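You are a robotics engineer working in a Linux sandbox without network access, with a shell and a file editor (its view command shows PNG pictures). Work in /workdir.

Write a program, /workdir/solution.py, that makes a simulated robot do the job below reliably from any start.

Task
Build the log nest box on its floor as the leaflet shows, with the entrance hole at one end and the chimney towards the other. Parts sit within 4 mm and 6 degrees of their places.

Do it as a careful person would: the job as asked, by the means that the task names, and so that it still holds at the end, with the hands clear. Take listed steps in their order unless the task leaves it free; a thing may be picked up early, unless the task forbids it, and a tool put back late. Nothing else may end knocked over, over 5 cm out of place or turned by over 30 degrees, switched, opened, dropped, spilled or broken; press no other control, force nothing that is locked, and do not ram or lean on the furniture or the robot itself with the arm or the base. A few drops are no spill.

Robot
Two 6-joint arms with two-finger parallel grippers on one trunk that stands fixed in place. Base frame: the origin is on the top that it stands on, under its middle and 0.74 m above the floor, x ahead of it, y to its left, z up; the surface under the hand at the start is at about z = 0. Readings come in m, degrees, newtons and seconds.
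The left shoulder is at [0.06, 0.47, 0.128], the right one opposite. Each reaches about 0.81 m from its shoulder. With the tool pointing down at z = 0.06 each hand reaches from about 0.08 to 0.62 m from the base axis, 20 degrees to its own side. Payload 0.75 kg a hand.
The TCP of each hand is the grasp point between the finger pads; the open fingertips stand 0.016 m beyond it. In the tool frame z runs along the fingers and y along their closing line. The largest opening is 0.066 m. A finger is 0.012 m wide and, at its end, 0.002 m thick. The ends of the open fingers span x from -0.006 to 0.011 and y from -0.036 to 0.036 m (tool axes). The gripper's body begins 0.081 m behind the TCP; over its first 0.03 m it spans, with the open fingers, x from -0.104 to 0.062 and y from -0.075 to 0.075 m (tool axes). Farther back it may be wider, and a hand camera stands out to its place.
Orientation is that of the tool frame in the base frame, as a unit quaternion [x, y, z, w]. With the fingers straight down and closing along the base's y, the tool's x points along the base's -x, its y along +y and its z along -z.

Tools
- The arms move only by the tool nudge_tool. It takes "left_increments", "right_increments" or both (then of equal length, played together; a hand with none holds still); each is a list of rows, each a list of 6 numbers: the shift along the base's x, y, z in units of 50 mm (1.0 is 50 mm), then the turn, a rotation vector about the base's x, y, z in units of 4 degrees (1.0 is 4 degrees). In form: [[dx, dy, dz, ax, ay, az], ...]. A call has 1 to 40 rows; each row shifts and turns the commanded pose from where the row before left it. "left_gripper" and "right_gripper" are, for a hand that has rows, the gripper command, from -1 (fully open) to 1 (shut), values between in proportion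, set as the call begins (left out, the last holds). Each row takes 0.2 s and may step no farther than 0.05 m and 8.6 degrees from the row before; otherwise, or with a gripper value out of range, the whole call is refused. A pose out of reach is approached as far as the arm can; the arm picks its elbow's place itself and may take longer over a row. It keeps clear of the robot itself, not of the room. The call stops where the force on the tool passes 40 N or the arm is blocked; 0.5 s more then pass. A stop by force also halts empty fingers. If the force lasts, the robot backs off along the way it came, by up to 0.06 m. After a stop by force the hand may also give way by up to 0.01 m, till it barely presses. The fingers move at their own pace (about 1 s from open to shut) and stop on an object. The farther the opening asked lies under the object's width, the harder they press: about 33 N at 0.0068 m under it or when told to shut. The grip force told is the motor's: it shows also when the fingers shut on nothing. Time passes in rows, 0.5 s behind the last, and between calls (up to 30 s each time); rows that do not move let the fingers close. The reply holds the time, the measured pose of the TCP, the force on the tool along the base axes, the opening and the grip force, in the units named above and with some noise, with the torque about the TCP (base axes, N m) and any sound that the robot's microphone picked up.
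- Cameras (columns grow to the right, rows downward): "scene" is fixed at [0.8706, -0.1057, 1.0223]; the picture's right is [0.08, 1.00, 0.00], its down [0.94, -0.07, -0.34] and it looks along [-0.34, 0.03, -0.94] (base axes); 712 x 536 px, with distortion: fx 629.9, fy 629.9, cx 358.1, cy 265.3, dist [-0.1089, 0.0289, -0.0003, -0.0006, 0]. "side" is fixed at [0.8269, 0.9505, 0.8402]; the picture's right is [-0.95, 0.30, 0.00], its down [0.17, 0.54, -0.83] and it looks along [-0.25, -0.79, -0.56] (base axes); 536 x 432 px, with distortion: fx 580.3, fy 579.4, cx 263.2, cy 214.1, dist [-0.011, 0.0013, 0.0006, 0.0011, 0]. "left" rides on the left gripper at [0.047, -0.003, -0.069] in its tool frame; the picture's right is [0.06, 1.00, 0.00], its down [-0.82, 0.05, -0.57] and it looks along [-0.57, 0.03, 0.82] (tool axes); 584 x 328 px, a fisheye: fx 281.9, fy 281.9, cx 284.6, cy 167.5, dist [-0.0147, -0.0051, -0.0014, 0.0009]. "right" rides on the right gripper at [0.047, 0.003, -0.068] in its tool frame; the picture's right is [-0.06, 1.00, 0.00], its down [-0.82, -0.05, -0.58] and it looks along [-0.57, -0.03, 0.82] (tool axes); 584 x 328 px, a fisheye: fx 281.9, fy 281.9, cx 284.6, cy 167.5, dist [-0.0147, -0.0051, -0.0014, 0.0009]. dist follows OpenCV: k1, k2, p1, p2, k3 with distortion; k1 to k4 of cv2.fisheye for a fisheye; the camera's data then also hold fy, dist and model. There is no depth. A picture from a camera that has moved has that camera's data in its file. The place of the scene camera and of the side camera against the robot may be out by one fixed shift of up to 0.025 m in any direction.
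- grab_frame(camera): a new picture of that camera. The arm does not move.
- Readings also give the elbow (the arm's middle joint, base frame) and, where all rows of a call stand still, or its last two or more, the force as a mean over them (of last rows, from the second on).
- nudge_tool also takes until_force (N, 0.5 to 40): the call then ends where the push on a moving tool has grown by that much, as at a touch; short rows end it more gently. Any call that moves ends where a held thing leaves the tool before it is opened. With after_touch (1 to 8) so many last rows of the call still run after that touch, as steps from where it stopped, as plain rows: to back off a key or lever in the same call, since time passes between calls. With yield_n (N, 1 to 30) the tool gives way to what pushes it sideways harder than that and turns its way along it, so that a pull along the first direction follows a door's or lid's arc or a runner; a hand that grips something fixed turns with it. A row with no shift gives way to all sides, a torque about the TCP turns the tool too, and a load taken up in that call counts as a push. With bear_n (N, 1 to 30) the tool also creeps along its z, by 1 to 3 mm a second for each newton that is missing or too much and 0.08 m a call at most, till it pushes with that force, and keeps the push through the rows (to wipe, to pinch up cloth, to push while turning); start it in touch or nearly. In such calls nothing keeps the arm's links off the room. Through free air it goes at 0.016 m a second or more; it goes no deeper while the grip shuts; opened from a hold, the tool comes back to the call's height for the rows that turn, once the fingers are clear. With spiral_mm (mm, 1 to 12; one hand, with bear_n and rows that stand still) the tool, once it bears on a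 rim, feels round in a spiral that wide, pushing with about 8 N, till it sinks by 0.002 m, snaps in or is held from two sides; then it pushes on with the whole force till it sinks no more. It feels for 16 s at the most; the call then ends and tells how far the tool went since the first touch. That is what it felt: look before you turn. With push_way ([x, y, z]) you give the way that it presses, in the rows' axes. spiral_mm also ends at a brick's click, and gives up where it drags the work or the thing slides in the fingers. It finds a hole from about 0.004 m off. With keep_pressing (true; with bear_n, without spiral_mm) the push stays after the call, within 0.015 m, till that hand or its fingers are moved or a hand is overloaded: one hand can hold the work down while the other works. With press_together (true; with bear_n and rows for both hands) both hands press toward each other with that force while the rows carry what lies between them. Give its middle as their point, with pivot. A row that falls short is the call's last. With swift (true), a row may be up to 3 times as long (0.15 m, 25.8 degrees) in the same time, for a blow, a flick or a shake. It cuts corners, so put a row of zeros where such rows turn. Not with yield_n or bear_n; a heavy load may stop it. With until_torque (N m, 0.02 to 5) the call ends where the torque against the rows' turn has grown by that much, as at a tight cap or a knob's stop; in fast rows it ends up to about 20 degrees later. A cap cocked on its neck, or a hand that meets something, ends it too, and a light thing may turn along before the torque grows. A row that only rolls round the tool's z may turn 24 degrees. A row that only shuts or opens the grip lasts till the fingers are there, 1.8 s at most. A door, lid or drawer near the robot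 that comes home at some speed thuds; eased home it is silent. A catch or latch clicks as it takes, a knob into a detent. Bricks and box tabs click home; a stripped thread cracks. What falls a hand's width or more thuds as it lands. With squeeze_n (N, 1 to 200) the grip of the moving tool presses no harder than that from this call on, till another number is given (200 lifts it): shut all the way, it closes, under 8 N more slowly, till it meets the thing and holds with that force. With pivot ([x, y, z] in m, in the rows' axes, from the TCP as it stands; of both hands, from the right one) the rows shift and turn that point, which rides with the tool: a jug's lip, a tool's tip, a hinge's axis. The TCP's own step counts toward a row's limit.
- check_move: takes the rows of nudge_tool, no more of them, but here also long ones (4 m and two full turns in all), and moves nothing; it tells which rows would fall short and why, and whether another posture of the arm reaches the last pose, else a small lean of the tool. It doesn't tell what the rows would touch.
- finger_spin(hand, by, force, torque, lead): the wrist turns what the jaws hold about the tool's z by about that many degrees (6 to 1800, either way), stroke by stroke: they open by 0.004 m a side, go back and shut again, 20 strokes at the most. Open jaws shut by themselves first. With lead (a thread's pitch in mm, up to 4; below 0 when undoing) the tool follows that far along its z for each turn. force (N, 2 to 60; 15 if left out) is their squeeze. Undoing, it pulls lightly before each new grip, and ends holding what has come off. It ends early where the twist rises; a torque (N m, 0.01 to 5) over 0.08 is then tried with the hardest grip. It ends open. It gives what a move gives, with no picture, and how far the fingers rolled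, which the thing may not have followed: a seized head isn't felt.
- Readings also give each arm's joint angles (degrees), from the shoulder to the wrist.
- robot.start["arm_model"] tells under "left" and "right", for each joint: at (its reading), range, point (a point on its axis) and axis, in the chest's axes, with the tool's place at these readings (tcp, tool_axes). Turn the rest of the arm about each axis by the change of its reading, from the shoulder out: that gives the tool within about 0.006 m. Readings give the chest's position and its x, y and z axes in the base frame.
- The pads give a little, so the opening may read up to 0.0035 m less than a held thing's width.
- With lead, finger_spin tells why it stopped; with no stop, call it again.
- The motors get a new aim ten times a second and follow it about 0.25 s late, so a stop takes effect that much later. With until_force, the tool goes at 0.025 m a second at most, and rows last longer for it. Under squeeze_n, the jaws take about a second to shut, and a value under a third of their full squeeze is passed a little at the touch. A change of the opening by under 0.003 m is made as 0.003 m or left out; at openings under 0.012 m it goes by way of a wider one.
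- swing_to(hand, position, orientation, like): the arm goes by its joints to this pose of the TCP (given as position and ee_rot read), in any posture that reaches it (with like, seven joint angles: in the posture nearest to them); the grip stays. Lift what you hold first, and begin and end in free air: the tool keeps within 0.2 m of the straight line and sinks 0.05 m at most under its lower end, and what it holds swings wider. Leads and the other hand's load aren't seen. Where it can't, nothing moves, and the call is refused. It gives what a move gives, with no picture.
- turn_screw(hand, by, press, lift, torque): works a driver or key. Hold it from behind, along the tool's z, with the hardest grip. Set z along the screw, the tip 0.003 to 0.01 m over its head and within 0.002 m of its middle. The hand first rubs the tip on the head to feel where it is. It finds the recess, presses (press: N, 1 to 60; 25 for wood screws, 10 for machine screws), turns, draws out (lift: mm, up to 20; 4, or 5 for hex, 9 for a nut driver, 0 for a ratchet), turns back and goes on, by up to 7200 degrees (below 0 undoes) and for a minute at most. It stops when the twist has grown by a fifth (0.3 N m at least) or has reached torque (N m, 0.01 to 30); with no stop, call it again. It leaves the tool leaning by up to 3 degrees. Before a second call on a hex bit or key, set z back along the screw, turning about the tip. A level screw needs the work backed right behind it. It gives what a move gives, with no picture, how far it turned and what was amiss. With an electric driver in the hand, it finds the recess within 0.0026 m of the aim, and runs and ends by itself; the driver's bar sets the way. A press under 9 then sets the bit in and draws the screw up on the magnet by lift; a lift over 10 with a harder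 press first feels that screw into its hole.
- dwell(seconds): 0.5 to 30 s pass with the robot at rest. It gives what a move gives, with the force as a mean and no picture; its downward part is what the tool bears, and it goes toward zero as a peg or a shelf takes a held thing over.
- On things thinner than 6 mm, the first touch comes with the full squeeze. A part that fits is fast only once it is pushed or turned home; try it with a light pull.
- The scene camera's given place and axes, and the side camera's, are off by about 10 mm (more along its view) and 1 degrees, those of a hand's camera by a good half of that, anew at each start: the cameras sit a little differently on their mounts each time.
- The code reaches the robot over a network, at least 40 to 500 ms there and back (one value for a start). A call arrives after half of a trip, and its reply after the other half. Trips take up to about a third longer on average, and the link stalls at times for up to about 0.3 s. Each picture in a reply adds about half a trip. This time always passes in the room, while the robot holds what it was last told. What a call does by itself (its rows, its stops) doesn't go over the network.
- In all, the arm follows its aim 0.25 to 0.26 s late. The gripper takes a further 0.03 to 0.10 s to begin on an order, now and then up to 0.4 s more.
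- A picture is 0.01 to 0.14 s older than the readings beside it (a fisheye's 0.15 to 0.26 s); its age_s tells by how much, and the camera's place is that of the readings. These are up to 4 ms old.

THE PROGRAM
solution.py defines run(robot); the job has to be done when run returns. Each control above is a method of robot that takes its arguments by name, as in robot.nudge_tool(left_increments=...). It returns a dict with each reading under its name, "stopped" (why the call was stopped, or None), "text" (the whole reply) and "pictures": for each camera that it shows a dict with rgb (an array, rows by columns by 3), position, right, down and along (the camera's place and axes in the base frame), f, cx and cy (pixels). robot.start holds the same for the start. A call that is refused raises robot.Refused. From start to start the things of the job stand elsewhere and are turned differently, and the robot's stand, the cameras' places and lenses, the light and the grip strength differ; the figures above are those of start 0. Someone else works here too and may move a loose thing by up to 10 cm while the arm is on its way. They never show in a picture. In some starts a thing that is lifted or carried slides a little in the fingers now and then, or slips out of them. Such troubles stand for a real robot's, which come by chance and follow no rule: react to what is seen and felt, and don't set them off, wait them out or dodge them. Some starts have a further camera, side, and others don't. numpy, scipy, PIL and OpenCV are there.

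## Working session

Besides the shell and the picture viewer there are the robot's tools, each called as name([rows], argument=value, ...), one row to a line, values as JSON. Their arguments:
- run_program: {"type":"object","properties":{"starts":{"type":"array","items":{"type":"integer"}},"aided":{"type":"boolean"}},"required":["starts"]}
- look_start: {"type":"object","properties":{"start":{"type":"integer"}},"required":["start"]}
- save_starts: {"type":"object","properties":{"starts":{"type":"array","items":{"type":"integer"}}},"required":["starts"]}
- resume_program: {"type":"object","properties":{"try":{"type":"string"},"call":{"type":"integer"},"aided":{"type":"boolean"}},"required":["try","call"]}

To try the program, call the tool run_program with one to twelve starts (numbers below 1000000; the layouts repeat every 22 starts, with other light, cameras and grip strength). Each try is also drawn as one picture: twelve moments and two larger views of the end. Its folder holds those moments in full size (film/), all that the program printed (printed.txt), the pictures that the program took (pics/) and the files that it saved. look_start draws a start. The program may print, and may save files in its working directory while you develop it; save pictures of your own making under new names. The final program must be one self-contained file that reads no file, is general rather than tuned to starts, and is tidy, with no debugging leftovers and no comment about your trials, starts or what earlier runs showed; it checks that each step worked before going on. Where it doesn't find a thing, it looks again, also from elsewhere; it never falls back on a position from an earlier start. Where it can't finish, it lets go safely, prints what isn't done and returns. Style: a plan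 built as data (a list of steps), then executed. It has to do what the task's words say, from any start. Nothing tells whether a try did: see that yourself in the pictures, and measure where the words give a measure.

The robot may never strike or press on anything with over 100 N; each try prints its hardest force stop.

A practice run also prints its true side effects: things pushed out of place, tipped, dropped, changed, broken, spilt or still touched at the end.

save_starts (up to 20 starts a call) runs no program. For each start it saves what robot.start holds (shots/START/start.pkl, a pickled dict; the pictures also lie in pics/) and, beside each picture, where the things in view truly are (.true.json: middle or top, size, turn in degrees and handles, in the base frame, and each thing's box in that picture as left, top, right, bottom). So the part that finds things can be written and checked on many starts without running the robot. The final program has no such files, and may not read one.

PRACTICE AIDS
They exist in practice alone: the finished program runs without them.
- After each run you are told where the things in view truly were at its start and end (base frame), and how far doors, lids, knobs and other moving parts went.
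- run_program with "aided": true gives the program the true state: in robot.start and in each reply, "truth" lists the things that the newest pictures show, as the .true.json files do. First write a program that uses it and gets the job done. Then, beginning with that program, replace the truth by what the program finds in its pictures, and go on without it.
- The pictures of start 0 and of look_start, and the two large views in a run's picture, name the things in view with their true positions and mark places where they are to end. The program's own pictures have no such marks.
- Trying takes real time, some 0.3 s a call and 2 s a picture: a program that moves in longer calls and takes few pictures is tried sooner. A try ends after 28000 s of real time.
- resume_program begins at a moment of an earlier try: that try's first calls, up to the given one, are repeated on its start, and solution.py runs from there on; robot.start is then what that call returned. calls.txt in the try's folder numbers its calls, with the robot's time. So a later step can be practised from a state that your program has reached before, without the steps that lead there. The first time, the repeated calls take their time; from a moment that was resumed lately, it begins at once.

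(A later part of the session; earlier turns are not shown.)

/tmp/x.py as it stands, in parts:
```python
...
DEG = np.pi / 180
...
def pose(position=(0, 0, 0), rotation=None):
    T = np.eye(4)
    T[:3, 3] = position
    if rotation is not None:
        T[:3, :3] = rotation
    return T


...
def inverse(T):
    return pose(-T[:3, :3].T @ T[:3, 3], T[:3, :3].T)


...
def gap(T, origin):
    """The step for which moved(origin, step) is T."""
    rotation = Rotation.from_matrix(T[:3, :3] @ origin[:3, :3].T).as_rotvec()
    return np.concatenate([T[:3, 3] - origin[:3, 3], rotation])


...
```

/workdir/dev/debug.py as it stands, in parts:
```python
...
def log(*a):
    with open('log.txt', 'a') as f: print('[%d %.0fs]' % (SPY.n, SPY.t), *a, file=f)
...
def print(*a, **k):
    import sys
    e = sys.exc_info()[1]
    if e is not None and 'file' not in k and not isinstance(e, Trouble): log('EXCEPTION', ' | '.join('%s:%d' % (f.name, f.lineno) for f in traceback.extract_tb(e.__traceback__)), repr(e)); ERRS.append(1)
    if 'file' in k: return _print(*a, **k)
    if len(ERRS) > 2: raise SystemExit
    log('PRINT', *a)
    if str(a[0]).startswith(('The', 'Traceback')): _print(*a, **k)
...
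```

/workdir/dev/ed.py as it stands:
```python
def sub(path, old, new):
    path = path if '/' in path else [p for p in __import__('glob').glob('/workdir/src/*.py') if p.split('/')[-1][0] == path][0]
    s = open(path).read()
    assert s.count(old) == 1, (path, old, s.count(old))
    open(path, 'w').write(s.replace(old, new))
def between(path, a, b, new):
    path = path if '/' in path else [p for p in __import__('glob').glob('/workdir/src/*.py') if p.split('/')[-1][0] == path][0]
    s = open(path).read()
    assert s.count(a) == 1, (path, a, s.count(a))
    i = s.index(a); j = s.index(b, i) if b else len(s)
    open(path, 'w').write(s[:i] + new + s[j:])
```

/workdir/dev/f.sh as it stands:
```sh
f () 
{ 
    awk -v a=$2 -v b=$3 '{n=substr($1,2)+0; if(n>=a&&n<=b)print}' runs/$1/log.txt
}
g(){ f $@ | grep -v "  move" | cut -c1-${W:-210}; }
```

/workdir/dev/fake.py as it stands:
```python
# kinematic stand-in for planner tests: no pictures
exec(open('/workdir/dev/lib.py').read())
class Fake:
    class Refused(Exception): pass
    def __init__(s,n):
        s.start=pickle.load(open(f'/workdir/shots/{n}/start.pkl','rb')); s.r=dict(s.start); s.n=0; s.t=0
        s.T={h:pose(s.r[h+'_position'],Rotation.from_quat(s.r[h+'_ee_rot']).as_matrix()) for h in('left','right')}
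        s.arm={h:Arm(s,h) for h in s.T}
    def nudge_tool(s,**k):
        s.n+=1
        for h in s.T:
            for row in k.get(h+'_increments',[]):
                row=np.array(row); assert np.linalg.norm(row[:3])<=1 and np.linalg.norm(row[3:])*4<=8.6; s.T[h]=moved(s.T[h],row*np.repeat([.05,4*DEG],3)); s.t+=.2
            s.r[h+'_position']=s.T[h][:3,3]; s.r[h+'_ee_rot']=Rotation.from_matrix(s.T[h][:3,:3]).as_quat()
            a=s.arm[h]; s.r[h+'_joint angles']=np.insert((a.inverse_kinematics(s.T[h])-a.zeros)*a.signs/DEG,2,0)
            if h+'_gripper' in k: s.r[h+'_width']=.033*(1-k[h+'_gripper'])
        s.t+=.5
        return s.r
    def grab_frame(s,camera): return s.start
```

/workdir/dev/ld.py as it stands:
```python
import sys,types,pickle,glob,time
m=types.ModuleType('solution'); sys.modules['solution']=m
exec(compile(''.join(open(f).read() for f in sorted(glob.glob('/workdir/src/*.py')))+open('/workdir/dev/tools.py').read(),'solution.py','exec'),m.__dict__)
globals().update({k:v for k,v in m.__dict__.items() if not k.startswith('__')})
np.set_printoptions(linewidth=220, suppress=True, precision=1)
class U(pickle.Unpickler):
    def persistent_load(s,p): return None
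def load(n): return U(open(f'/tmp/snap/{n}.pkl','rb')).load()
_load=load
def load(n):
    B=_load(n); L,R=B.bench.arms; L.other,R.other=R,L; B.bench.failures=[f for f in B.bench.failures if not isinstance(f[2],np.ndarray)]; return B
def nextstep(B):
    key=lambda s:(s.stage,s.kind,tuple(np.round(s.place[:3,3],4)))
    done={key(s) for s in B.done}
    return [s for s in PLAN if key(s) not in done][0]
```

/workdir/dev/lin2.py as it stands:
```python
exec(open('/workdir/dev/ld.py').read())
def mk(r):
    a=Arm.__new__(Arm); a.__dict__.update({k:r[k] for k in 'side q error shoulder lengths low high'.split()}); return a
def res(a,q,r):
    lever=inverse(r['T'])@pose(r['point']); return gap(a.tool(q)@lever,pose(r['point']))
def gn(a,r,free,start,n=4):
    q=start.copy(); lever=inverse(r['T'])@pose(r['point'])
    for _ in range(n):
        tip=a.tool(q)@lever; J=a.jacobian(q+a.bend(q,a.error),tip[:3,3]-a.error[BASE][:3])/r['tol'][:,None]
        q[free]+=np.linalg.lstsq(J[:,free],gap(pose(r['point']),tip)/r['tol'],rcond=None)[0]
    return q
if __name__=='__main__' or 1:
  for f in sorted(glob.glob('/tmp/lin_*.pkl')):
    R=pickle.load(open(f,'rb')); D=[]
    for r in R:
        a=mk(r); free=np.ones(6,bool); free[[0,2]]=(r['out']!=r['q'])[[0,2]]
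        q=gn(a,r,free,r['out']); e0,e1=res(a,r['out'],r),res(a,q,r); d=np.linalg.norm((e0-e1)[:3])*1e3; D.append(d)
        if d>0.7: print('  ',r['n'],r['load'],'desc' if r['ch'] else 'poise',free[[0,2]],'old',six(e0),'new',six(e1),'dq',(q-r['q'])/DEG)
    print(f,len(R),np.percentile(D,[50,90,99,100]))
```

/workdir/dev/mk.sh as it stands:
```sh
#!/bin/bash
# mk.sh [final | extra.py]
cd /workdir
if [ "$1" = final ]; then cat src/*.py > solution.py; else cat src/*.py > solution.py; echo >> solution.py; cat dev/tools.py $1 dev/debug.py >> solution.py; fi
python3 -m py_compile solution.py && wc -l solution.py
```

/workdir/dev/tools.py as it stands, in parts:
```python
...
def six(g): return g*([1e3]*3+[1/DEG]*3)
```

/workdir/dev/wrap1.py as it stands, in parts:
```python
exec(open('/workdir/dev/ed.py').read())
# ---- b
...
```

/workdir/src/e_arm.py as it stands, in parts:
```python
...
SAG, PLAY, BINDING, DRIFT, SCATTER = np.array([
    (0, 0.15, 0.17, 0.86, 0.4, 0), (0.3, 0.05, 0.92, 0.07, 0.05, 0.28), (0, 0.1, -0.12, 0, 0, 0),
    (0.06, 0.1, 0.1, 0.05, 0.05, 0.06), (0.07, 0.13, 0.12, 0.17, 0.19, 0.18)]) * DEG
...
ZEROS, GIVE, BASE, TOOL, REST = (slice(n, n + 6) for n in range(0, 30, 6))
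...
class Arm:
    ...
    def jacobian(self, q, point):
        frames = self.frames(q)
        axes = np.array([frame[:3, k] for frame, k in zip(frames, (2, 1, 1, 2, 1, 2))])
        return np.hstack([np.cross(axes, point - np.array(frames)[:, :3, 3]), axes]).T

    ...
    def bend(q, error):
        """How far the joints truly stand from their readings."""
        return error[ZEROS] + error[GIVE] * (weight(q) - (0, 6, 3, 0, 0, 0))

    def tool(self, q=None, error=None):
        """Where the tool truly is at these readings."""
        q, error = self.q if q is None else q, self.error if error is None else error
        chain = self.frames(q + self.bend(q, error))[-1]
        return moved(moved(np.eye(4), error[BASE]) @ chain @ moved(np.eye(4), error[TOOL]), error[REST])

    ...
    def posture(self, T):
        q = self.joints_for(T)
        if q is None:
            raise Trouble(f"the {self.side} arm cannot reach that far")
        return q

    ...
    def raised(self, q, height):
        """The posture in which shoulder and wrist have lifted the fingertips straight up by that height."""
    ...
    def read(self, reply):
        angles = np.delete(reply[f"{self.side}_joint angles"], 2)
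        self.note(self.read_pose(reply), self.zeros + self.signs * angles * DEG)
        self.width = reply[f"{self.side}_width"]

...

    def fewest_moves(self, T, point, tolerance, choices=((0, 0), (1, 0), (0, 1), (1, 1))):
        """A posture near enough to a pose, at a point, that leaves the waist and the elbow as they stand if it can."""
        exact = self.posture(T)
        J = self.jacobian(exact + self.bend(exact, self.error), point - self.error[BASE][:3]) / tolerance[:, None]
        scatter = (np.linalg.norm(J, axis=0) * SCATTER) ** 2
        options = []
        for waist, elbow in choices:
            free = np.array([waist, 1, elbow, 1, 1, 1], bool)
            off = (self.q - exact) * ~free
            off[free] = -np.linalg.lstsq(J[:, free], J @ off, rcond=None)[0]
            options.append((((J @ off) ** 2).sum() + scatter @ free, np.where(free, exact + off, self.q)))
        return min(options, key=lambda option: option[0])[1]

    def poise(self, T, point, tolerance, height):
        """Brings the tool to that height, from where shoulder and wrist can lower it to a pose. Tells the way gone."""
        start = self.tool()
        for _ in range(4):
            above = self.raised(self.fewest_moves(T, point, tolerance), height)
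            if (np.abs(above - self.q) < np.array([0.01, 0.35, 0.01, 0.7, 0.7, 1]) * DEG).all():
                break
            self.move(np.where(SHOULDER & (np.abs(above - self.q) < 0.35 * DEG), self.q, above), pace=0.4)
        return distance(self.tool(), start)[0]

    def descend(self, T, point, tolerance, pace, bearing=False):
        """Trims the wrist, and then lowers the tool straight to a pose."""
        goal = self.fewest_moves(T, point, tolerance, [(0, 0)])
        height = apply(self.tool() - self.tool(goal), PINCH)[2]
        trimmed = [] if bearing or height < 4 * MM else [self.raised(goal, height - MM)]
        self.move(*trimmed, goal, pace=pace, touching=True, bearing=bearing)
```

```bash
cd /workdir; export OMP_NUM_THREADS=1; cat > /tmp/e1.py <<'EOF'
exec(open('/workdir/dev/ed.py').read())
between('e', '    def fewest_moves(', '    def poise(', '''    def nearest_posture(self, T, point, tolerance, waist=False, elbow=False):
        """The posture nearest to a pose, at a point, that moves waist and elbow only if told, and its likely miss."""
        free, lever = np.array([waist, True, elbow, True, True, True]), inverse(T) @ pose(point)
        q = np.where(free, self.posture(T) if elbow else self.q, self.q)
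        for _ in range(4):
            tip = self.tool(q) @ lever
            J = self.jacobian(q + self.bend(q, self.error), tip[:3, 3] - self.error[BASE][:3]) / tolerance[:, None]
            miss = gap(pose(point), tip) / tolerance
            q[free] += np.linalg.lstsq(J[:, free], miss, rcond=None)[0]
        return q, miss @ miss + ((J * SCATTER * free) ** 2).sum()

''')
sub('e', '''            above = self.raised(self.fewest_moves(T, point, tolerance), height)
''', '''            options = [self.nearest_posture(T, point, tolerance, waist, elbow) for elbow in (0, 1) for waist in (0, 1)]
            above = self.raised(min(options, key=lambda option: option[1])[0], height)
''')
sub('e', '''        goal = self.fewest_moves(T, point, tolerance, [(0, 0)])
''', '''        goal, _ = self.nearest_posture(T, point, tolerance)
''')
sub('e', "free, lever = np.array([waist, True, elbow, True, True, True]), inverse", "free, lever = np.array([waist, 1, elbow, 1, 1, 1], bool), inverse")
EOF
python3 /tmp/e1.py; cat > dev/lin3.py <<'EOF'
exec(open('/workdir/dev/lin2.py').read().split("if __name__")[0])
import collections
C=collections.Counter(); t=time.time()
for f in sorted(glob.glob('/tmp/lin_*.pkl')):
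    for r in pickle.load(open(f,'rb')):
        a=mk(r); ch=[(0,0)] if r['ch'] else [(w,e) for e in (0,1) for w in (0,1)]
        opts=[a.nearest_posture(r['T'],r['point'],r['tol'],*c) for c in ch]; k=int(np.argmin([o[1] for o in opts])); q=opts[k][0]
        old=tuple(int(x) for x in (r['out']!=r['q'])[[0,2]]); C[old==ch[k]]+=1
        conv=gn(a,r,np.array([ch[k][0],1,ch[k][1],1,1,1],bool),q,6); e=res(a,q,r)
        if np.abs(conv-q).max()>.01*DEG or np.linalg.norm(e[:3])>.001 or old!=ch[k] or np.abs(q-r['out']).max()>1*DEG: print(f[-7:-4],r['n'],r['load'],old,ch[k],'conv %.3f'%(np.abs(conv-q).max()/DEG),six(e),'old',six(res(a,r['out'],r)),(q-r['out'])/DEG)
print(C,time.time()-t)
EOF
python3 dev/lin3.py; grep -n "fewest_moves" -r src dev/debug.py dev/tools.py
```

```text
122 154 log (1, 0) (0, 0) conv 0.000 [-0.1  0.1 -0.  -1.  -1.  -0.1] old [-0.  -0.  -0.   0.1 -0.1 -0. ] [ 0.6 -0.1  0.  -1.6 -0.1  0.7]
123 530 None (1, 0) (0, 0) conv 0.000 [ 0.2 -0.   0.   0.   0.8  0. ] old [ 0.  -0.1 -0.   0.3  0.2  0.2] [ 0.3 -0.2  0.  -0.9 -0.5  1. ]
123 561 ridge pole (1, 1) (1, 0) conv 0.000 [ 0.1  0.1  0.1 -1.2  1.2 -0.2] old [ 0.  0.  0.  0. -0.  0.] [-0.1  1.  -2.1  1.3  2.1 -2. ]
126 445 entrance gable (1, 0) (0, 0) conv 0.000 [-0.1 -0.1 -0.   0.9 -1.4  0.3] old [-0.   0.1 -0.  -0.3 -0.2  0.1] [-0.5 -0.4  0.   2.1 -0.4 -0.9]
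126 665 chimney (0, 0) (0, 0) conv 0.000 [-0.2  0.1 -0.1 -1.5 -1.7  0.3] old [-2.6  4.8 -3.   0.  -0.9  0.3] [ 0.   0.1  0.  -0.7 -1.6  0.9]
128 111 None (0, 1) (0, 0) conv 0.000 [ 0.3 -0.   0.   0.   1.1  0.8] old [ 0.1 -0.1  0.   0.6  0.3  0.4] [ 0.   1.4 -3.1 -0.9  2.6  1.2]
129 155 None (1, 0) (0, 0) conv 0.000 [-0.1  0.1  0.  -0.6 -0.3  0.1] old [ 0.  0.  0. -0.  0. -0.] [ 0.3  0.1  0.  -0.6  0.1  0.4]
129 563 None (1, 1) (0, 1) conv 0.000 [-0.  -0.1 -0.   0.5 -0.2 -0.3] old [-0.  0. -0.  0.  0.  0.] [-0.2  0.  -0.1  0.5  0.1 -0. ]
129 576 None (1, 0) (1, 1) conv 0.000 [ 0.  0. -0.  0.  0. -0.] old [-0.1 -0.3 -0.1  0.9 -0.3 -0.4] [-0.   1.  -2.  -0.5  1.9  0.7]
130 439 None (0, 0) (1, 0) conv 0.000 [ 0.1 -0.   0.   0.1  0.3 -0.4] old [ 0.  -0.3 -0.   0.9  0.1 -0.3] [ 0.2  0.2  0.  -0.8  0.3  0.5]
130 592 None (0, 0) (1, 0) conv 0.000 [-0.  -0.  -0.   0.2 -0.1 -0.1] old [-0.2  0.1  0.  -0.1 -0.5 -0.6] [-0.4  0.2  0.   1.1  0.3 -0.8]
130 653 chimney (0, 0) (0, 0) conv 0.000 [ 0.   0.  -0.  -6.2  0.6 -0. ] old [-6.7 11.8 -7.4 -2.6  3.5  1.3] [ 0.   0.2  0.  -1.5 -3.8  3.2]
131 602 ridge pole (0, 0) (0, 0) conv 0.000 [ 0.1 -0.   0.   1.1  8.3  0. ] old [-1.3  3.2  2.2  1.6  8.6  1.2] [ 0.   0.3  0.  -0.8  0.7  1.1]
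131 762 None (1, 0) (0, 0) conv 0.000 [-0.1 -0.2 -0.   0.7 -0.2  0.5] old [-0.   0.  -0.  -0.1 -0.2  0.1] [-0.3 -0.1  0.   1.5 -0.4 -1.5]
131 775 chimney (1, 0) (0, 0) conv 0.000 [-0.1 -0.1  0.   1.4 -0.9  0.1] old [ 0.   0.1 -0.   0.7  0.4 -0. ] [-0.5 -0.2  0.   1.7 -0.3 -0.4]
132 238 None (0, 0) (1, 0) conv 0.000 [ 0.2  0.1  0.  -0.3  0.8 -0. ] old [ 0.3 -0.1  0.1  0.4  1.1  0. ] [ 0.3  0.   0.  -0.8  0.   0.5]
132 386 None (0, 0) (0, 1) conv 0.000 [-0.  -0.1 -0.   0.4 -0.   0. ] old [ 0.3 -0.1  0.1  0.4  1.   0. ] [ 0.  -0.8  1.5  0.  -1.7  0. ]
132 449 log (0, 1) (0, 0) conv 0.000 [ 0.  -0.1  0.   1.2  0.8  0.1] old [ 0.  0.  0. -0.  0. -0.] [ 0.   2.5 -4.9 -0.3  3.6  1.6]
132 596 None (0, 0) (1, 0) conv 0.000 [ 0.1  0.1  0.1 -0.5  0.3  0.1] old [-0.1  0.2  0.1 -0.8 -0.3 -0.1] [-0.4  0.1  0.   0.8  0.1 -0.5]
Counter({True: 1874, False: 16}) 9.223207235336304
```

```bash
cd /workdir; . dev/f.sh; W=200 f 022_start131 505 700 | grep -av "   move r 1\|opening\|> park\|glance" | cut -c1-210 | head -150
```

```text
[505 794s]   move l 1 [-66.8  30.2  -8.3 -67.1 -27.2 -89.5] err [-0.   -0.26  0.22 -0.    0.31  0.3 ]
[507 804s]   move r 3 [  13.9   -5.1   17.2  -54.6  -34.  -214.4] err [-0.12  0.12  0.33 -0.18 -0.32 -0.29]
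[510 804s] look  +S r 317/352 d[-0.4  0.1 -0.9  0.   0.  -0. ] load 162/172 g[-0.  -0.2  2.2  0.8  0.7  0.2] l 415/447 d[-0.5 -1.3  0.2  0.   0.   0.1] floor 16/22 MOVED roof [ 1.1  3.4  0.   0.  -0.  -0.2] 2.1
[514 808s] look  +S r 265/319 d[-0.2 -0.4  0.2 -0.  -0.1 -0.1] load 144/192 g[-0.6 -0.   0.5  0.7 -0.5  0.3] l 375/405 d[-0.1  0.1  0.1  0.1 -0.  -0. ] floor 17/21 2.3s
[516 815s]   move r 2 [ 0.   1.3  0.  -0.3 -0.3  1.4] err [ 0.01 -0.52 -0.36 -0.06  0.26 -0.14]
[516 815s] LOWER ridge pole [ 2.   0.7 10.2  2.   3.   9.7] -> [-0.1  0.5  5.8 -0.1  0.8  5.1]
[519 815s] look  +S r 262/296 d[ 0.1 -0.1 -0.1 -0.  -0.1 -0.1] load 158/179 g[ 0.5 -0.2 -0.6  1.6 -3.9 -0.1] l 368/395 d[-0.2  0.1  0.1  0.   0.   0. ] floor 16/21 2.5s
[519 815s] misfit ridge pole [-0.4  1.7  5.7] dz -7.0
[519 815s] misfit ridge pole [-0.4  1.7  5.7] dz -7.0
[529 831s] RUB ridge pole 10 True sank 3.9
[532 831s] look  +S r 262/290 d[-0.7  0.2 -0.1 -0.1  0.  -0.1] load 154/182 g[ 0.2  0.1 -1.3  0.4 -5.7 -0. ] l 335/389 d[ 0.1 -0.1  0.1  0.  -0.  -0. ] floor 19/21 2.2s
[532 831s] misfit ridge pole [-2.4  1.4  2.3] dz -18.1
[532 831s] misfit ridge pole [-2.4  1.4 11.3] dz -18.1
[532 831s] misfit ridge pole [-2.4  1.4 11.3] dz -18.1
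[536 836s] look  +S r 287/312 d[ 0.  -0.  -0.4  0.1 -0.  -0. ] load 160/176 g[-0.7 -0.   0.4 -0.3  0.7 -0.1] l 385/423 d[-0.  -0.2  0.1  0.   0.   0. ] floor 18/21 2.2s
[540 842s] look  +S r 311/330 d[ 0.  -0.  -0.7 -0.2 -0.  -0. ] load 166/175 g[ 0.7  0.  -0.1  0.  -0.3  0.1] l 341/380 d[-0.1 -0.   0.2  0.   0.   0. ] floor 18/21 2.2s
[544 846s] look  +S r 294/318 d[ 0.   0.1 -0.2 -0.  -0.   0. ] load 178/187 g[ 0.4 -0.   0.2  0.2  0.2  0.2] l 369/396 d[-0.1 -0.1  0.1  0.  -0.   0. ] floor 17/21 1.9s
[545 852s]   move r 2 [0.  1.6 0.  0.1 0.3 1.4] err [ 0.03 -0.85 -0.19 -0.21 -0.48 -0.17]
[545 852s] LOWER ridge pole [ 0.1 -0.6 14.4  0.1  2.  12.9] -> [-0.8 -1.8  9.1 -0.8 -0.8  7.8]
[548 852s] look  +S r 289/315 d[-0.1 -0.  -0.1 -0.1 -0.1 -0. ] load 173/184 g[-0.2 -0.  -0.3  0.   0.1  0.1] l 347/370 d[-0.  0.  0.  0. -0.  0.] floor 18/21 2.0s
[548 852s] misfit ridge pole [-0.4 -0.2  7.9] dz 1.4
[548 852s] misfit ridge pole [-0.4 -0.2  7.9] dz 1.4
[549 856s] RUB ridge pole 1 True sank 2.9
[552 856s] look  +S r 274/307 d[ 0.   0.  -0.2 -0.  -0.1 -0. ] load 155/177 g[ 0.2  0.  -0.5  0.1  2.5  0.3] l 340/374 d[-0.1 -0.  -0.   0.  -0.   0. ] floor 19/21 2.4s
[552 856s] misfit ridge pole [-0.9 -0.5  4.9] dz 6.3
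[552 856s] misfit ridge pole [-0.8 -0.5 13.9] dz 6.3
[556 861s] look  +S r 328/351 d[-0.2 -0.1  0.5  0.2  0.2 -0. ] load 146/167 g[ 0.4 -0.1  1.1 -0.   0.4 -0. ] l 393/419 d[ 0.   0.  -0.1  0.  -0.  -0. ] floor 19/21 2.1s
[560 866s] look  +S r 287/318 d[ 0.  -0.1 -0.2 -0.1 -0.  -0. ] load 156/174 g[-0.5 -0.  -0.   0.   0.4  0. ] l 359/378 d[-0.  -0.   0.1  0.   0.  -0. ] floor 19/21 2.0s
[561 871s]   move r 2 [0.  1.6 0.  0.4 0.4 0.9] err [ 0.13 -0.49  0.09 -0.34 -0.3  -0.05]
[561 871s] LOWER ridge pole [ 0.  -0.3 16.8 -0.2  1.9 11.3] -> [ 0.7 -0.9  5.3  0.6  0.2  1.2]
[564 871s] look  +S r 262/289 d[ 0.1  0.   0.1 -0.  -0.1 -0. ] load 160/178 g[-0.1  0.  -0.9  0.   2.1  0.2] l 343/372 d[-0.1 -0.  -0.   0.  -0.   0. ] floor 20/21 2.3s
[564 871s] misfit ridge pole [1.1 0.6 3.4] dz 8.1
[564 871s] misfit ridge pole [1.1 0.6 3.4] dz 8.1
[565 876s] RUB ridge pole 1 None sank -0.1
[565 876s] misfit ridge pole [ 0.9 -0.3 12.6] dz 8.2
[565 876s] misfit ridge pole [ 0.9 -0.3 12.6] dz 8.2
[569 878s] look  +S r 320/342 d[0.1 0.  0.  0.1 0.1 0. ] load 149/170 g[ 1.1 -0.   1.2 -0.   1.6 -0. ] l 376/411 d[-0. -0.  0.  0. -0. -0.] floor 18/21 2.1s
[573 882s] look  +S r 266/289 d[-0.3  0.  -0.3 -0.1 -0.1 -0. ] load 175/189 g[-0.8 -0.  -0.4  0.3 -0.6  0.1] l 362/385 d[ 0.1 -0.   0.2 -0.   0.   0. ] floor 18/21 2.1s
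[574 888s]   move r 2 [ 0.   1.3  0.  -0.4 -0.   1.2] err [-0.01 -0.81  0.03 -0.14 -0.39  0.11]
[574 888s] LOWER ridge pole [ 2.1 -0.3 11.7  2.1  1.8  9.1] -> [-0.2 -0.2  8.1 -0.3  0.2  4.9]
[577 888s] look  +S r 267/286 d[-0.2  0.  -0.  -0.1 -0.  -0. ] load 166/180 g[ 0.3  0.  -0.3 -0.5 -2.5  0.2] l 349/376 d[ 0. -0.  0. -0.  0.  0.] floor 19/21 2.3s
[577 888s] misfit ridge pole [-0.3  0.9  6.6] dz -1.6
[577 888s] misfit ridge pole [-0.3  0.9  6.6] dz -1.6
[578 892s] RUB ridge pole 1 True sank 5.8
[581 892s] look  +S r 262/278 d[ 0.1 -0.   0.2 -0.   0.  -0.1] load 146/168 g[-0.2 -0.  -0.9  0.5 -1.5  0.3] l 318/353 d[-0.1  0.1 -0.2  0.  -0.  -0. ] floor 17/21 2.2s
[581 892s] misfit ridge pole [ 1.  -0.   1.2] dz -5.9
[581 892s] misfit ridge pole [ 1.1 -0.  10.2] dz -5.9
[582 898s] TROUBLE the ridge pole does not go down into its place
[582 898s] PRINT Stage 9: the ridge pole does not go down into its place.
[582 898s] > recover
[584 904s]   move l 1 [ 66.2 -30.2   8.6  67.6  27.3  88.5] err [-0.91 -0.56  0.52 -0.16 -0.49 -0.74]
[586 904s] look  +S r 388/410 d[-0.1  0.1 -0.1  0.2  0.1  0. ] load 115/127 g[1.2 0.  0.2 0.1 1.7 0.1] floor 5/5 1.3s
[587 904s] === STEP 9 ridge pole [  0.    0.  157.5]
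[587 904s] > set_in right ridge pole 
[587 904s] > watch right  
[588 912s]   move l 1 [-65.1  30.8  -9.1 -67.4 -27.  -87.8] err [0.13 0.31 0.01 0.07 0.11 0.69]
[592 913s] look  +S r 334/352 d[ 0.1  0.   0.2 -0.   0.   0. ] load 131/142 g[ 0.3 -0.   0.7 -0.2  1.8 -0. ] l 386/428 d[-0.3 -0.3  0.1  0.1 -0.  -0. ] floor 20/22 1.9s
[596 917s] look  +S r 261/310 d[ 0.5  0.1  1.1 -0.  -0.1 -0. ] load 124/183 g[-2.6 -0.1 -0.7  0.3 -4.7 -0.2] l 343/402 d[-0.2 -0.1 -0.2  0.  -0.  -0.1] floor 19/22 2.2s
[599 926s]   move r 2 [0.  1.6 0.  0.1 0.5 1. ] err [-0.14 -0.55  0.07 -0.25 -0.31 -0.31]
[599 926s] LOWER ridge pole [-0.2 -1.2 14.8 -0.2  1.1 12.6] -> [-1.6  0.7  4.4 -1.6  1.5  3.3]
[602 926s] look  +S r 278/299 d[-0.4  0.1 -1.3 -0.1 -0.  -0.1] load 158/179 g[ 0.5  0.1 -0.7  0.2 -8.4 -0. ] l 345/384 d[ 0.  -0.2  0.4  0.   0.   0. ] floor 19/22 2.5s
[602 926s] misfit ridge pole [-1.1  2.   2.9] dz -15.4
[602 926s] misfit ridge pole [-1.1  2.   2.9] dz -15.4
[603 931s] RUB ridge pole 1 None sank 0.8
[603 931s] misfit ridge pole [-2.  -2.5 11. ] dz -15.5
[603 931s] misfit ridge pole [-2.  -2.5 11. ] dz -15.5
[607 933s] look  +S r 308/327 d[-0.2 -0.1 -0.8 -0.1 -0.1 -0. ] load 168/181 g[ 0.1  0.   0.2 -0.8  0.4  0.1] l 397/417 d[-0.1 -0.1  0.3  0.   0.   0. ] floor 17/22 MOVED entrance gable [ 0.3  3.2 -0.1 -0.1  0.1
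[611 938s] look  +S r 369/382 d[-0.2  0.  -0.3 -0.1 -0.  -0.1] load 178/190 g[ 0.3  0.  -0.1 -0.   0.   0. ] l 365/389 d[-0.  0. -0.  0. -0.  0.] floor 17/22 2.3s
[612 944s]   move r 2 [ 0.   1.6  0.  -0.3  0.2  1.3] err [ 0.19 -0.6   0.02 -0.49  0.01  0.04]
[612 944s] LOWER ridge pole [ 1.6 -0.7 13.3  1.5  1.4 11. ] -> [ 0.8 -0.6  6.4  0.7  0.1  3.7]
[615 944s] look  +S r 356/367 d[ 0.2 -0.   0.2 -0.  -0.1 -0. ] load 174/183 g[ 0.1  0.   0.  -0.1  1.7 -0. ] l 358/377 d[-0.1  0.  -0.   0.   0.  -0. ] floor 20/22 2.1s
[615 944s] misfit ridge pole [0.7 0.9 4.7] dz 6.1
[615 944s] misfit ridge pole [0.7 0.9 4.7] dz 6.1
[620 953s] RUB ridge pole 5 True sank 2.8
[623 953s] look  +S r 337/354 d[-0.1 -0.  -0.1  0.   0.  -0.1] load 158/177 g[ 0.2 -0.   0.1  0.4  3.1  0. ] l 332/360 d[-0.  -0.  -0.1 -0.  -0.  -0. ] floor 20/22 2.1s
[623 953s] misfit ridge pole [0.1 0.4 1.4] dz 11.7
[623 953s] misfit ridge pole [ 0.2  0.4 10.4] dz 11.7
[623 953s] misfit ridge pole [ 0.2  0.4 10.4] dz 11.7
[627 958s] look  +S r 390/415 d[ 0.1  0.1 -0.3  0.1 -0.  -0. ] load 163/173 g[ 0.4  0.   1.1 -0.2  1.1 -0.2] l 375/401 d[-0.  -0.1  0.   0.  -0.  -0. ] floor 19/22 2.1s
[631 963s] look  +S r 315/331 d[-0.2 -0.2 -0.6 -0.1 -0.1 -0. ] load 171/184 g[-0.5  0.  -0.9 -0.  -0.1 -0.1] l 351/381 d[-0.   0.   0.1  0.   0.   0. ] floor 18/22 2.2s
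[632 969s]   move r 2 [ 0.   1.5  0.  -0.4 -0.   1.1] err [ 0.02 -0.24 -0.34 -0.06  0.06 -0.05]
[632 969s] LOWER ridge pole [ 2.1  0.3 13.2  2.   1.9 10.2] -> [-0.1 -0.7  4.4 -0.1 -0.5  1.7]
[635 969s] look  +S r 295/314 d[-0.   0.2  0.  -0.  -0.  -0. ] load 163/176 g[-0.2 -0.  -0.8  0.3 -6.3  0.1] l 336/370 d[-0.  -0.1 -0.   0.  -0.   0. ] floor 19/22 2.4s
[635 969s] misfit ridge pole [0.5 0.4 3.1] dz -9.7
[635 969s] misfit ridge pole [0.5 0.4 3.1] dz -9.7
[636 974s] RUB ridge pole 1 None sank 0.3
[636 974s] misfit ridge pole [-0.  -1.8 11.8] dz -9.5
[636 974s] misfit ridge pole [-0.  -1.8 11.8] dz -9.5
[640 976s] look  +S r 342/359 d[-0.3 -0.1 -0.   0.1  0.  -0. ] load 157/165 g[-0.1  0.   0.4 -0.2 -0.7 -0.1] l 375/411 d[ 0.1  0.  -0.   0.  -0.   0. ] floor 18/22 2.2s
[644 980s] look  +S r 395/406 d[ 0.1 -0.2 -0.5 -0.1 -0.  -0. ] load 173/180 g[ 0.5  0.  -0.  -0.1 -0.3 -0.1] l 339/379 d[-0.  -0.   0.1  0.  -0.   0. ] floor 18/22 2.3s
[645 986s]   move r 2 [0.  1.6 0.  0.1 0.3 1.2] err [ 0.09 -1.04  0.2  -0.6  -0.19  0.16]
[645 986s] LOWER ridge pole [ 0.6 -0.4 14.5  0.5  1.6 12.5] -> [0.1 0.4 9.5 0.1 1.  7.4]
[648 986s] look  +S r 384/399 d[-0.  -0.1  0.1 -0.1 -0.1 -0. ] load 174/183 g[ 0.   0.   0.   0.1 -1.1 -0.1] l 347/381 d[ 0. -0.  0.  0.  0.  0.] floor 16/22 2.2s
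[648 986s] misfit ridge pole [0.2 1.5 8.1] dz -0.1
[648 986s] misfit ridge pole [0.2 1.5 8.1] dz -0.1
[650 992s] RUB ridge pole 2 True sank 3.5
[653 992s] look  +S r 382/398 d[ 0.   0.3 -0.2  0.  -0.   0. ] load 154/161 g[ 0.  -0.  -0.6  0.2 -4.  -0. ] l 330/362 d[-0.1 -0.1 -0.  -0.   0.  -0. ] floor 20/22 2.3s
[653 992s] misfit ridge pole [-1.5  0.7  4.6] dz -7.4
[653 992s] misfit ridge pole [-1.5  0.7 13.6] dz -7.4
[653 992s] misfit ridge pole [-1.5  0.7 13.6] dz -7.4
[654 998s] TROUBLE the ridge pole does not go down into its place
[654 998s] PRINT Stage 9: the ridge pole does not go down into its place.
[654 998s] > recover
[656 1004s]   move l 1 [ 66.1 -31.    9.1  67.6  27.5  88. ] err [-0.04  0.34 -0.88 -0.26  0.11 -0.24]
[658 1004s] look  +S r 358/378 d[-0.2 -0.   0.3  0.2  0.1 -0.1] load 112/122 g[ 1.4 -0.   1.6 -0.1  1.2  0.1] floor 0/0 1.3s
[658 1004s] > put_down right
[659 1016s]   move r 2 [-64.1  18.    4.4  91.   30.7 154.2] err [-0.17 -0.53  0.9   0.12 -0.19  0.7 ]
[660 1016s] look  r 195/215 d[-0.6 -0.6  0.8  0.  -0.   0.2] load 107/125 g[ 0.   0.  -0.  -0.1  0.2  0. ] floor 2/2 0.1s
[662 1020s]   move r 2 [ 0.   1.9  0.   0.1 -0.5 -2. ] err [-0.02 -0.71 -0.    0.04  0.05  0.34]
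[662 1020s] LOWER ridge pole [ 1.1  2.4 12.   1.1  0.1 13.1] -> [0.7 1.3 3.4 0.7 0.5 3.9]
[662 1020s] > let_go right
[665 1024s] look  r 224/248 d[-0.3  0.1  0.1  0.  -0.1  0.1] floor 2/2 MOVED ridge pole [ 4.  -7.4  2.1 -0.3 -0.1  0.1] 0.2s
[666 1024s] > peer 
[668 1030s] look  r 188/201 d[-0.2  0.1  0.5  0.   0.   0. ] floor 0/0 MOVED ridge pole [ 4.5 -7.9 -0.  -0.   0.  -0.4] 0.1s
[668 1030s] examine ridge pole True [ 0. -0.  0. -0.  0.  0.] at [ 477.4 -349.4   20. ] zz [-0.  0. 10.]
[668 1030s] === STEP 9 ridge pole [  0.    0.  157.5]
[668 1030s] > take right ridge pole  
[670 1034s] look  r 164/188 d[ 0.2 -0.7  0.  -0.1  0.1  0. ] floor 0/0 0.1s
[672 1035s] look  r 181/187 d[ 0.4 -1.1 -1.6 -0.1  0.   0. ] floor 0/0 0.1s
[674 1037s] look  r 179/184 d[ 0.2 -0.2 -0.5 -0.   0.   0. ] floor 0/0 0.1s
[675 1040s]   move r 2 [ 0.   3.4  0.   0.1 -1.4  0.6] err [ 0.05 -0.   -0.03 -0.01 -0.31  0.  ]
[678 1043s] look  r 185/189 d[ 0.1  0.3  1.   0.1 -0.  -0. ] load 115/119 g[ 0.7  0.1 -0.3  0.4  0.3  0.1] floor 0/0 0.1s
[678 1043s] > set_in right ridge pole 
[678 1043s] > watch right  
[679 1048s]   move l 1 [-65.9  29.9  -7.8 -67.3 -27.6 -88.3] err [-0.33 -0.39  0.41  0.3  -0.17 -0.26]
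[680 1053s]   move r 2 [ 28.9  17.2 -54.9   3.5  30.5 -38.9] err [ 0.29 -0.17  1.11 -0.01 -0.9   0.16]
[683 1053s] look  +S r 325/353 d[ 0.   0.4 -0.  -0.  -0.1 -0.2] load 143/165 g[-5.6 -0.1  1.8  0.6  0.1 -0. ] l 400/439 d[ 0.2 -0.5  0.7  0.1  0.  -0. ] floor 17/22 1.5s
[687 1056s] look  +S r 320/357 d[-0.5  0.2 -0.4  0.  -0.1 -0. ] load 160/181 g[-0.8  0.1 -0.3 -0.3 -0.3  0. ] l 370/405 d[ 0.2 -0.3  0.2  0.1  0.  -0. ] floor 19/22 1.6s
[688 1061s]   move r 2 [ 0.   1.7  0.  -0.1  0.4  0.3] err [ 0.11 -0.28  0.62 -0.16 -0.6   0.31]
[688 1061s] LOWER ridge pole [ 0.5 -0.4 16.6  0.4  0.3 12.9] -> [ 0.3 -0.3 -1.2  0.3 -0.6 -2.9]
[691 1061s] look  +S r 337/381 d[-0.2 -0.1 -0.1 -0.  -0.  -0.1] load 139/157 g[-0.2  0.  -0.1 -0.6  0.4  0.2] l 337/376 d[ 0.1  0.   0.  -0.   0.   0. ] floor 21/22 1.6s
[691 1061s] misfit ridge pole [ 0.4  0.2 -2.5] dz 0.8
[692 1065s] LOWER ridge pole [ 0.   0.3  6.9 -0.  -0.3  6.1] -> [-2.  -2.   4.9 -2.1 -2.   3.5]
[695 1065s] look  +S r 335/390 d[ 0.1  0.  -0.1  0.  -0.1 -0. ] load 151/172 g[ 0.2  0.1 -0.2 -0.4 -0.2 -0. ] l 336/370 d[-0.1  0.   0.  -0.  -0.  -0. ] floor 20/22 1.6s
[695 1065s] misfit ridge pole [-1.1 -1.1  3.6] dz 1.6
[695 1065s] > centre right ridge pole 
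[695 1065s] misfit ridge pole [-1.5  0.5  3.6] dz 1.5
[699 1069s] look  +S r 329/389 d[-0.1 -0.1  0.1 -0.   0.  -0. ] load 130/160 g[ 0.1 -0.2  0.8  0.4  1.3  0.2] l 328/366 d[-0.1  0.1 -0.3 -0.  -0.   0. ] floor 20/22 1.7s
[699 1069s] misfit ridge pole [-0.6  0.7  0.8] dz -2.0
[699 1069s] > let_go right
```

```bash
cd /workdir; python3 - <<'EOF'
import glob,re
for f in sorted(glob.glob('runs/02[012]_*/log.txt')):
    L=open(f,errors='ignore').read().split('\n'); step=''
    for i,l in enumerate(L):
        if '=== STEP' in l: step=l.split('STEP')[1][:20]
        if ' look ' in l and '+S' in l:
            mv=re.findall(r'MOVED ([a-z ]+) \[([^\]]*)\]',l); mv=[(k,v) for k,v in mv if k not in('leaflet','board')]
            if len(mv)>=2 or any(('gable' in k or k=='floor') for k,v in mv): print(f[5:17],l[:12],step,[(k,' '.join(v.split()[:3])) for k,v in mv][:4])
EOF
```

```text
020_start115 [459 711s] l  7 log [  0. -56.  9 [('log', '-1.8 -3.3 0.7'), ('log', '-1.5 -2.7 0.8'), ('log', '-1.5 -4.4 1.2')]
020_start121 [683 1111s]   9 ridge pole [  0.  [('log', '-1.8 3.1 -0.3'), ('log', '-2.7 1.5 -0.6'), ('plain gable', '-4. 2. -0.7')]
021_start134 [534 1083s]   9 ridge pole [  0.  [('log', '1.3 -3. -0.1'), ('log', '1.9 -2.4 -0.1'), ('log', '0.8 -3.2 -0.1'), ('log', '0.6 -3.1 -0.1')]
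021_start136 [478 826s] l  7 log [  0. -56.  9 [('plain gable', '-0.2 3.4 0.')]
021_start136 [486 843s] l  7 log [  0. -56.  9 [('plain gable', '-0. -3. -0.')]
022_start130 [657 1168s]   11 chimney [ 40.2   [('roof', '-4.2 5.7 1.5'), ('log', '-1.9 3.3 -0.2'), ('log', '-2.2 2.1 1.9'), ('log', '-2. 2.6 0.4')]
022_start131 [607 933s] l  9 ridge pole [  0.  [('entrance gable', '0.3 3.2 -0.1')]
022_start131 [736 1150s]   10 roof [  0.    0. [('plain gable', '-0.7 -3. 0.2')]
```

```bash
cd /workdir; export OMP_NUM_THREADS=1 OPENBLAS_NUM_THREADS=1; (timeout 550 python3 dev/u8.py 15 > /tmp/c1 2>&1 & timeout 550 python3 dev/u8.py 20 3 > /tmp/c2 2>&1; wait); tail -22 /tmp/c1 | cut -c1-200; tail /tmp/c2 | cut -c1-200; dev/mk.sh
```

```text
2 True ['Llog(430,67) o32 l-40 c0 w46'] 2.6s 13 36
2 True ['Rlog(585,-70) o-32 l40 c0 w46'] 2.5s 24 53
3 True ['Rlog(572,-215) o0 l-10 c0 w46'] 1.5s 35 74
3 True ['Rlog(640,-70) o-16 l32 c-21 w33'] 1.5s 46 95
4 True ['Rlog(398,-274) o-16 l10 c-12 w39'] 2.5s 56 115
4 True ['Rlog(455,-295) o0 l0 c0 w46'] 1.4s 66 130
5 True ['Rlog(572,-268) o0 l0 c0 w46'] 1.5s 77 153
5 True ['Rlog(572,-321) o0 l-20 c0 w46'] 1.5s 88 174
6 True ['Llog(662,127) o32 l-45 c-24 w33'] 2.7s 99 196
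6 True ['Rlog(572,-374) o0 l0 c0 w46'] 1.6s 110 219
7 True ['Rlog(572,-427) o0 l0 c0 w46'] 1.6s 121 241
7 True ['Rlog(572,-480) o0 l-20 c0 w46'] 1.8s 132 265
8 True ['Lent(585,130) o0 l-60 c0 w46'] 2.4s 143 283
8 True ['Rpla(350,-295) o0 l0 c0 w46'] 1.7s 154 301
9 True ['Lrid(430,122) o24 l-50 c0 w40', 'gap20', '>Rrid(333,-65) o-12 l20 c0 w40'] 7.1s 175 355
10 True ['Lroo(421,262) o-13 l50 c0 w52', 'gap13', '>Rroo(330,-60) o13 l-20 c0 w52', 'NEAR14'] 6.9s 198 427
11 True ['Lchi(584,339) o0 l0 c50 w49'] 2.6s 210 453
15 left 0 {'pick': 17, 'hand': 2, 'near14': 1} cpu 56 sim 453
20 left 0 {'pick': 17, 'hand': 2} cpu 52 sim 475
3 left 0 {'pick': 17, 'hand': 2} cpu 54 sim 470
2452 solution.py
```

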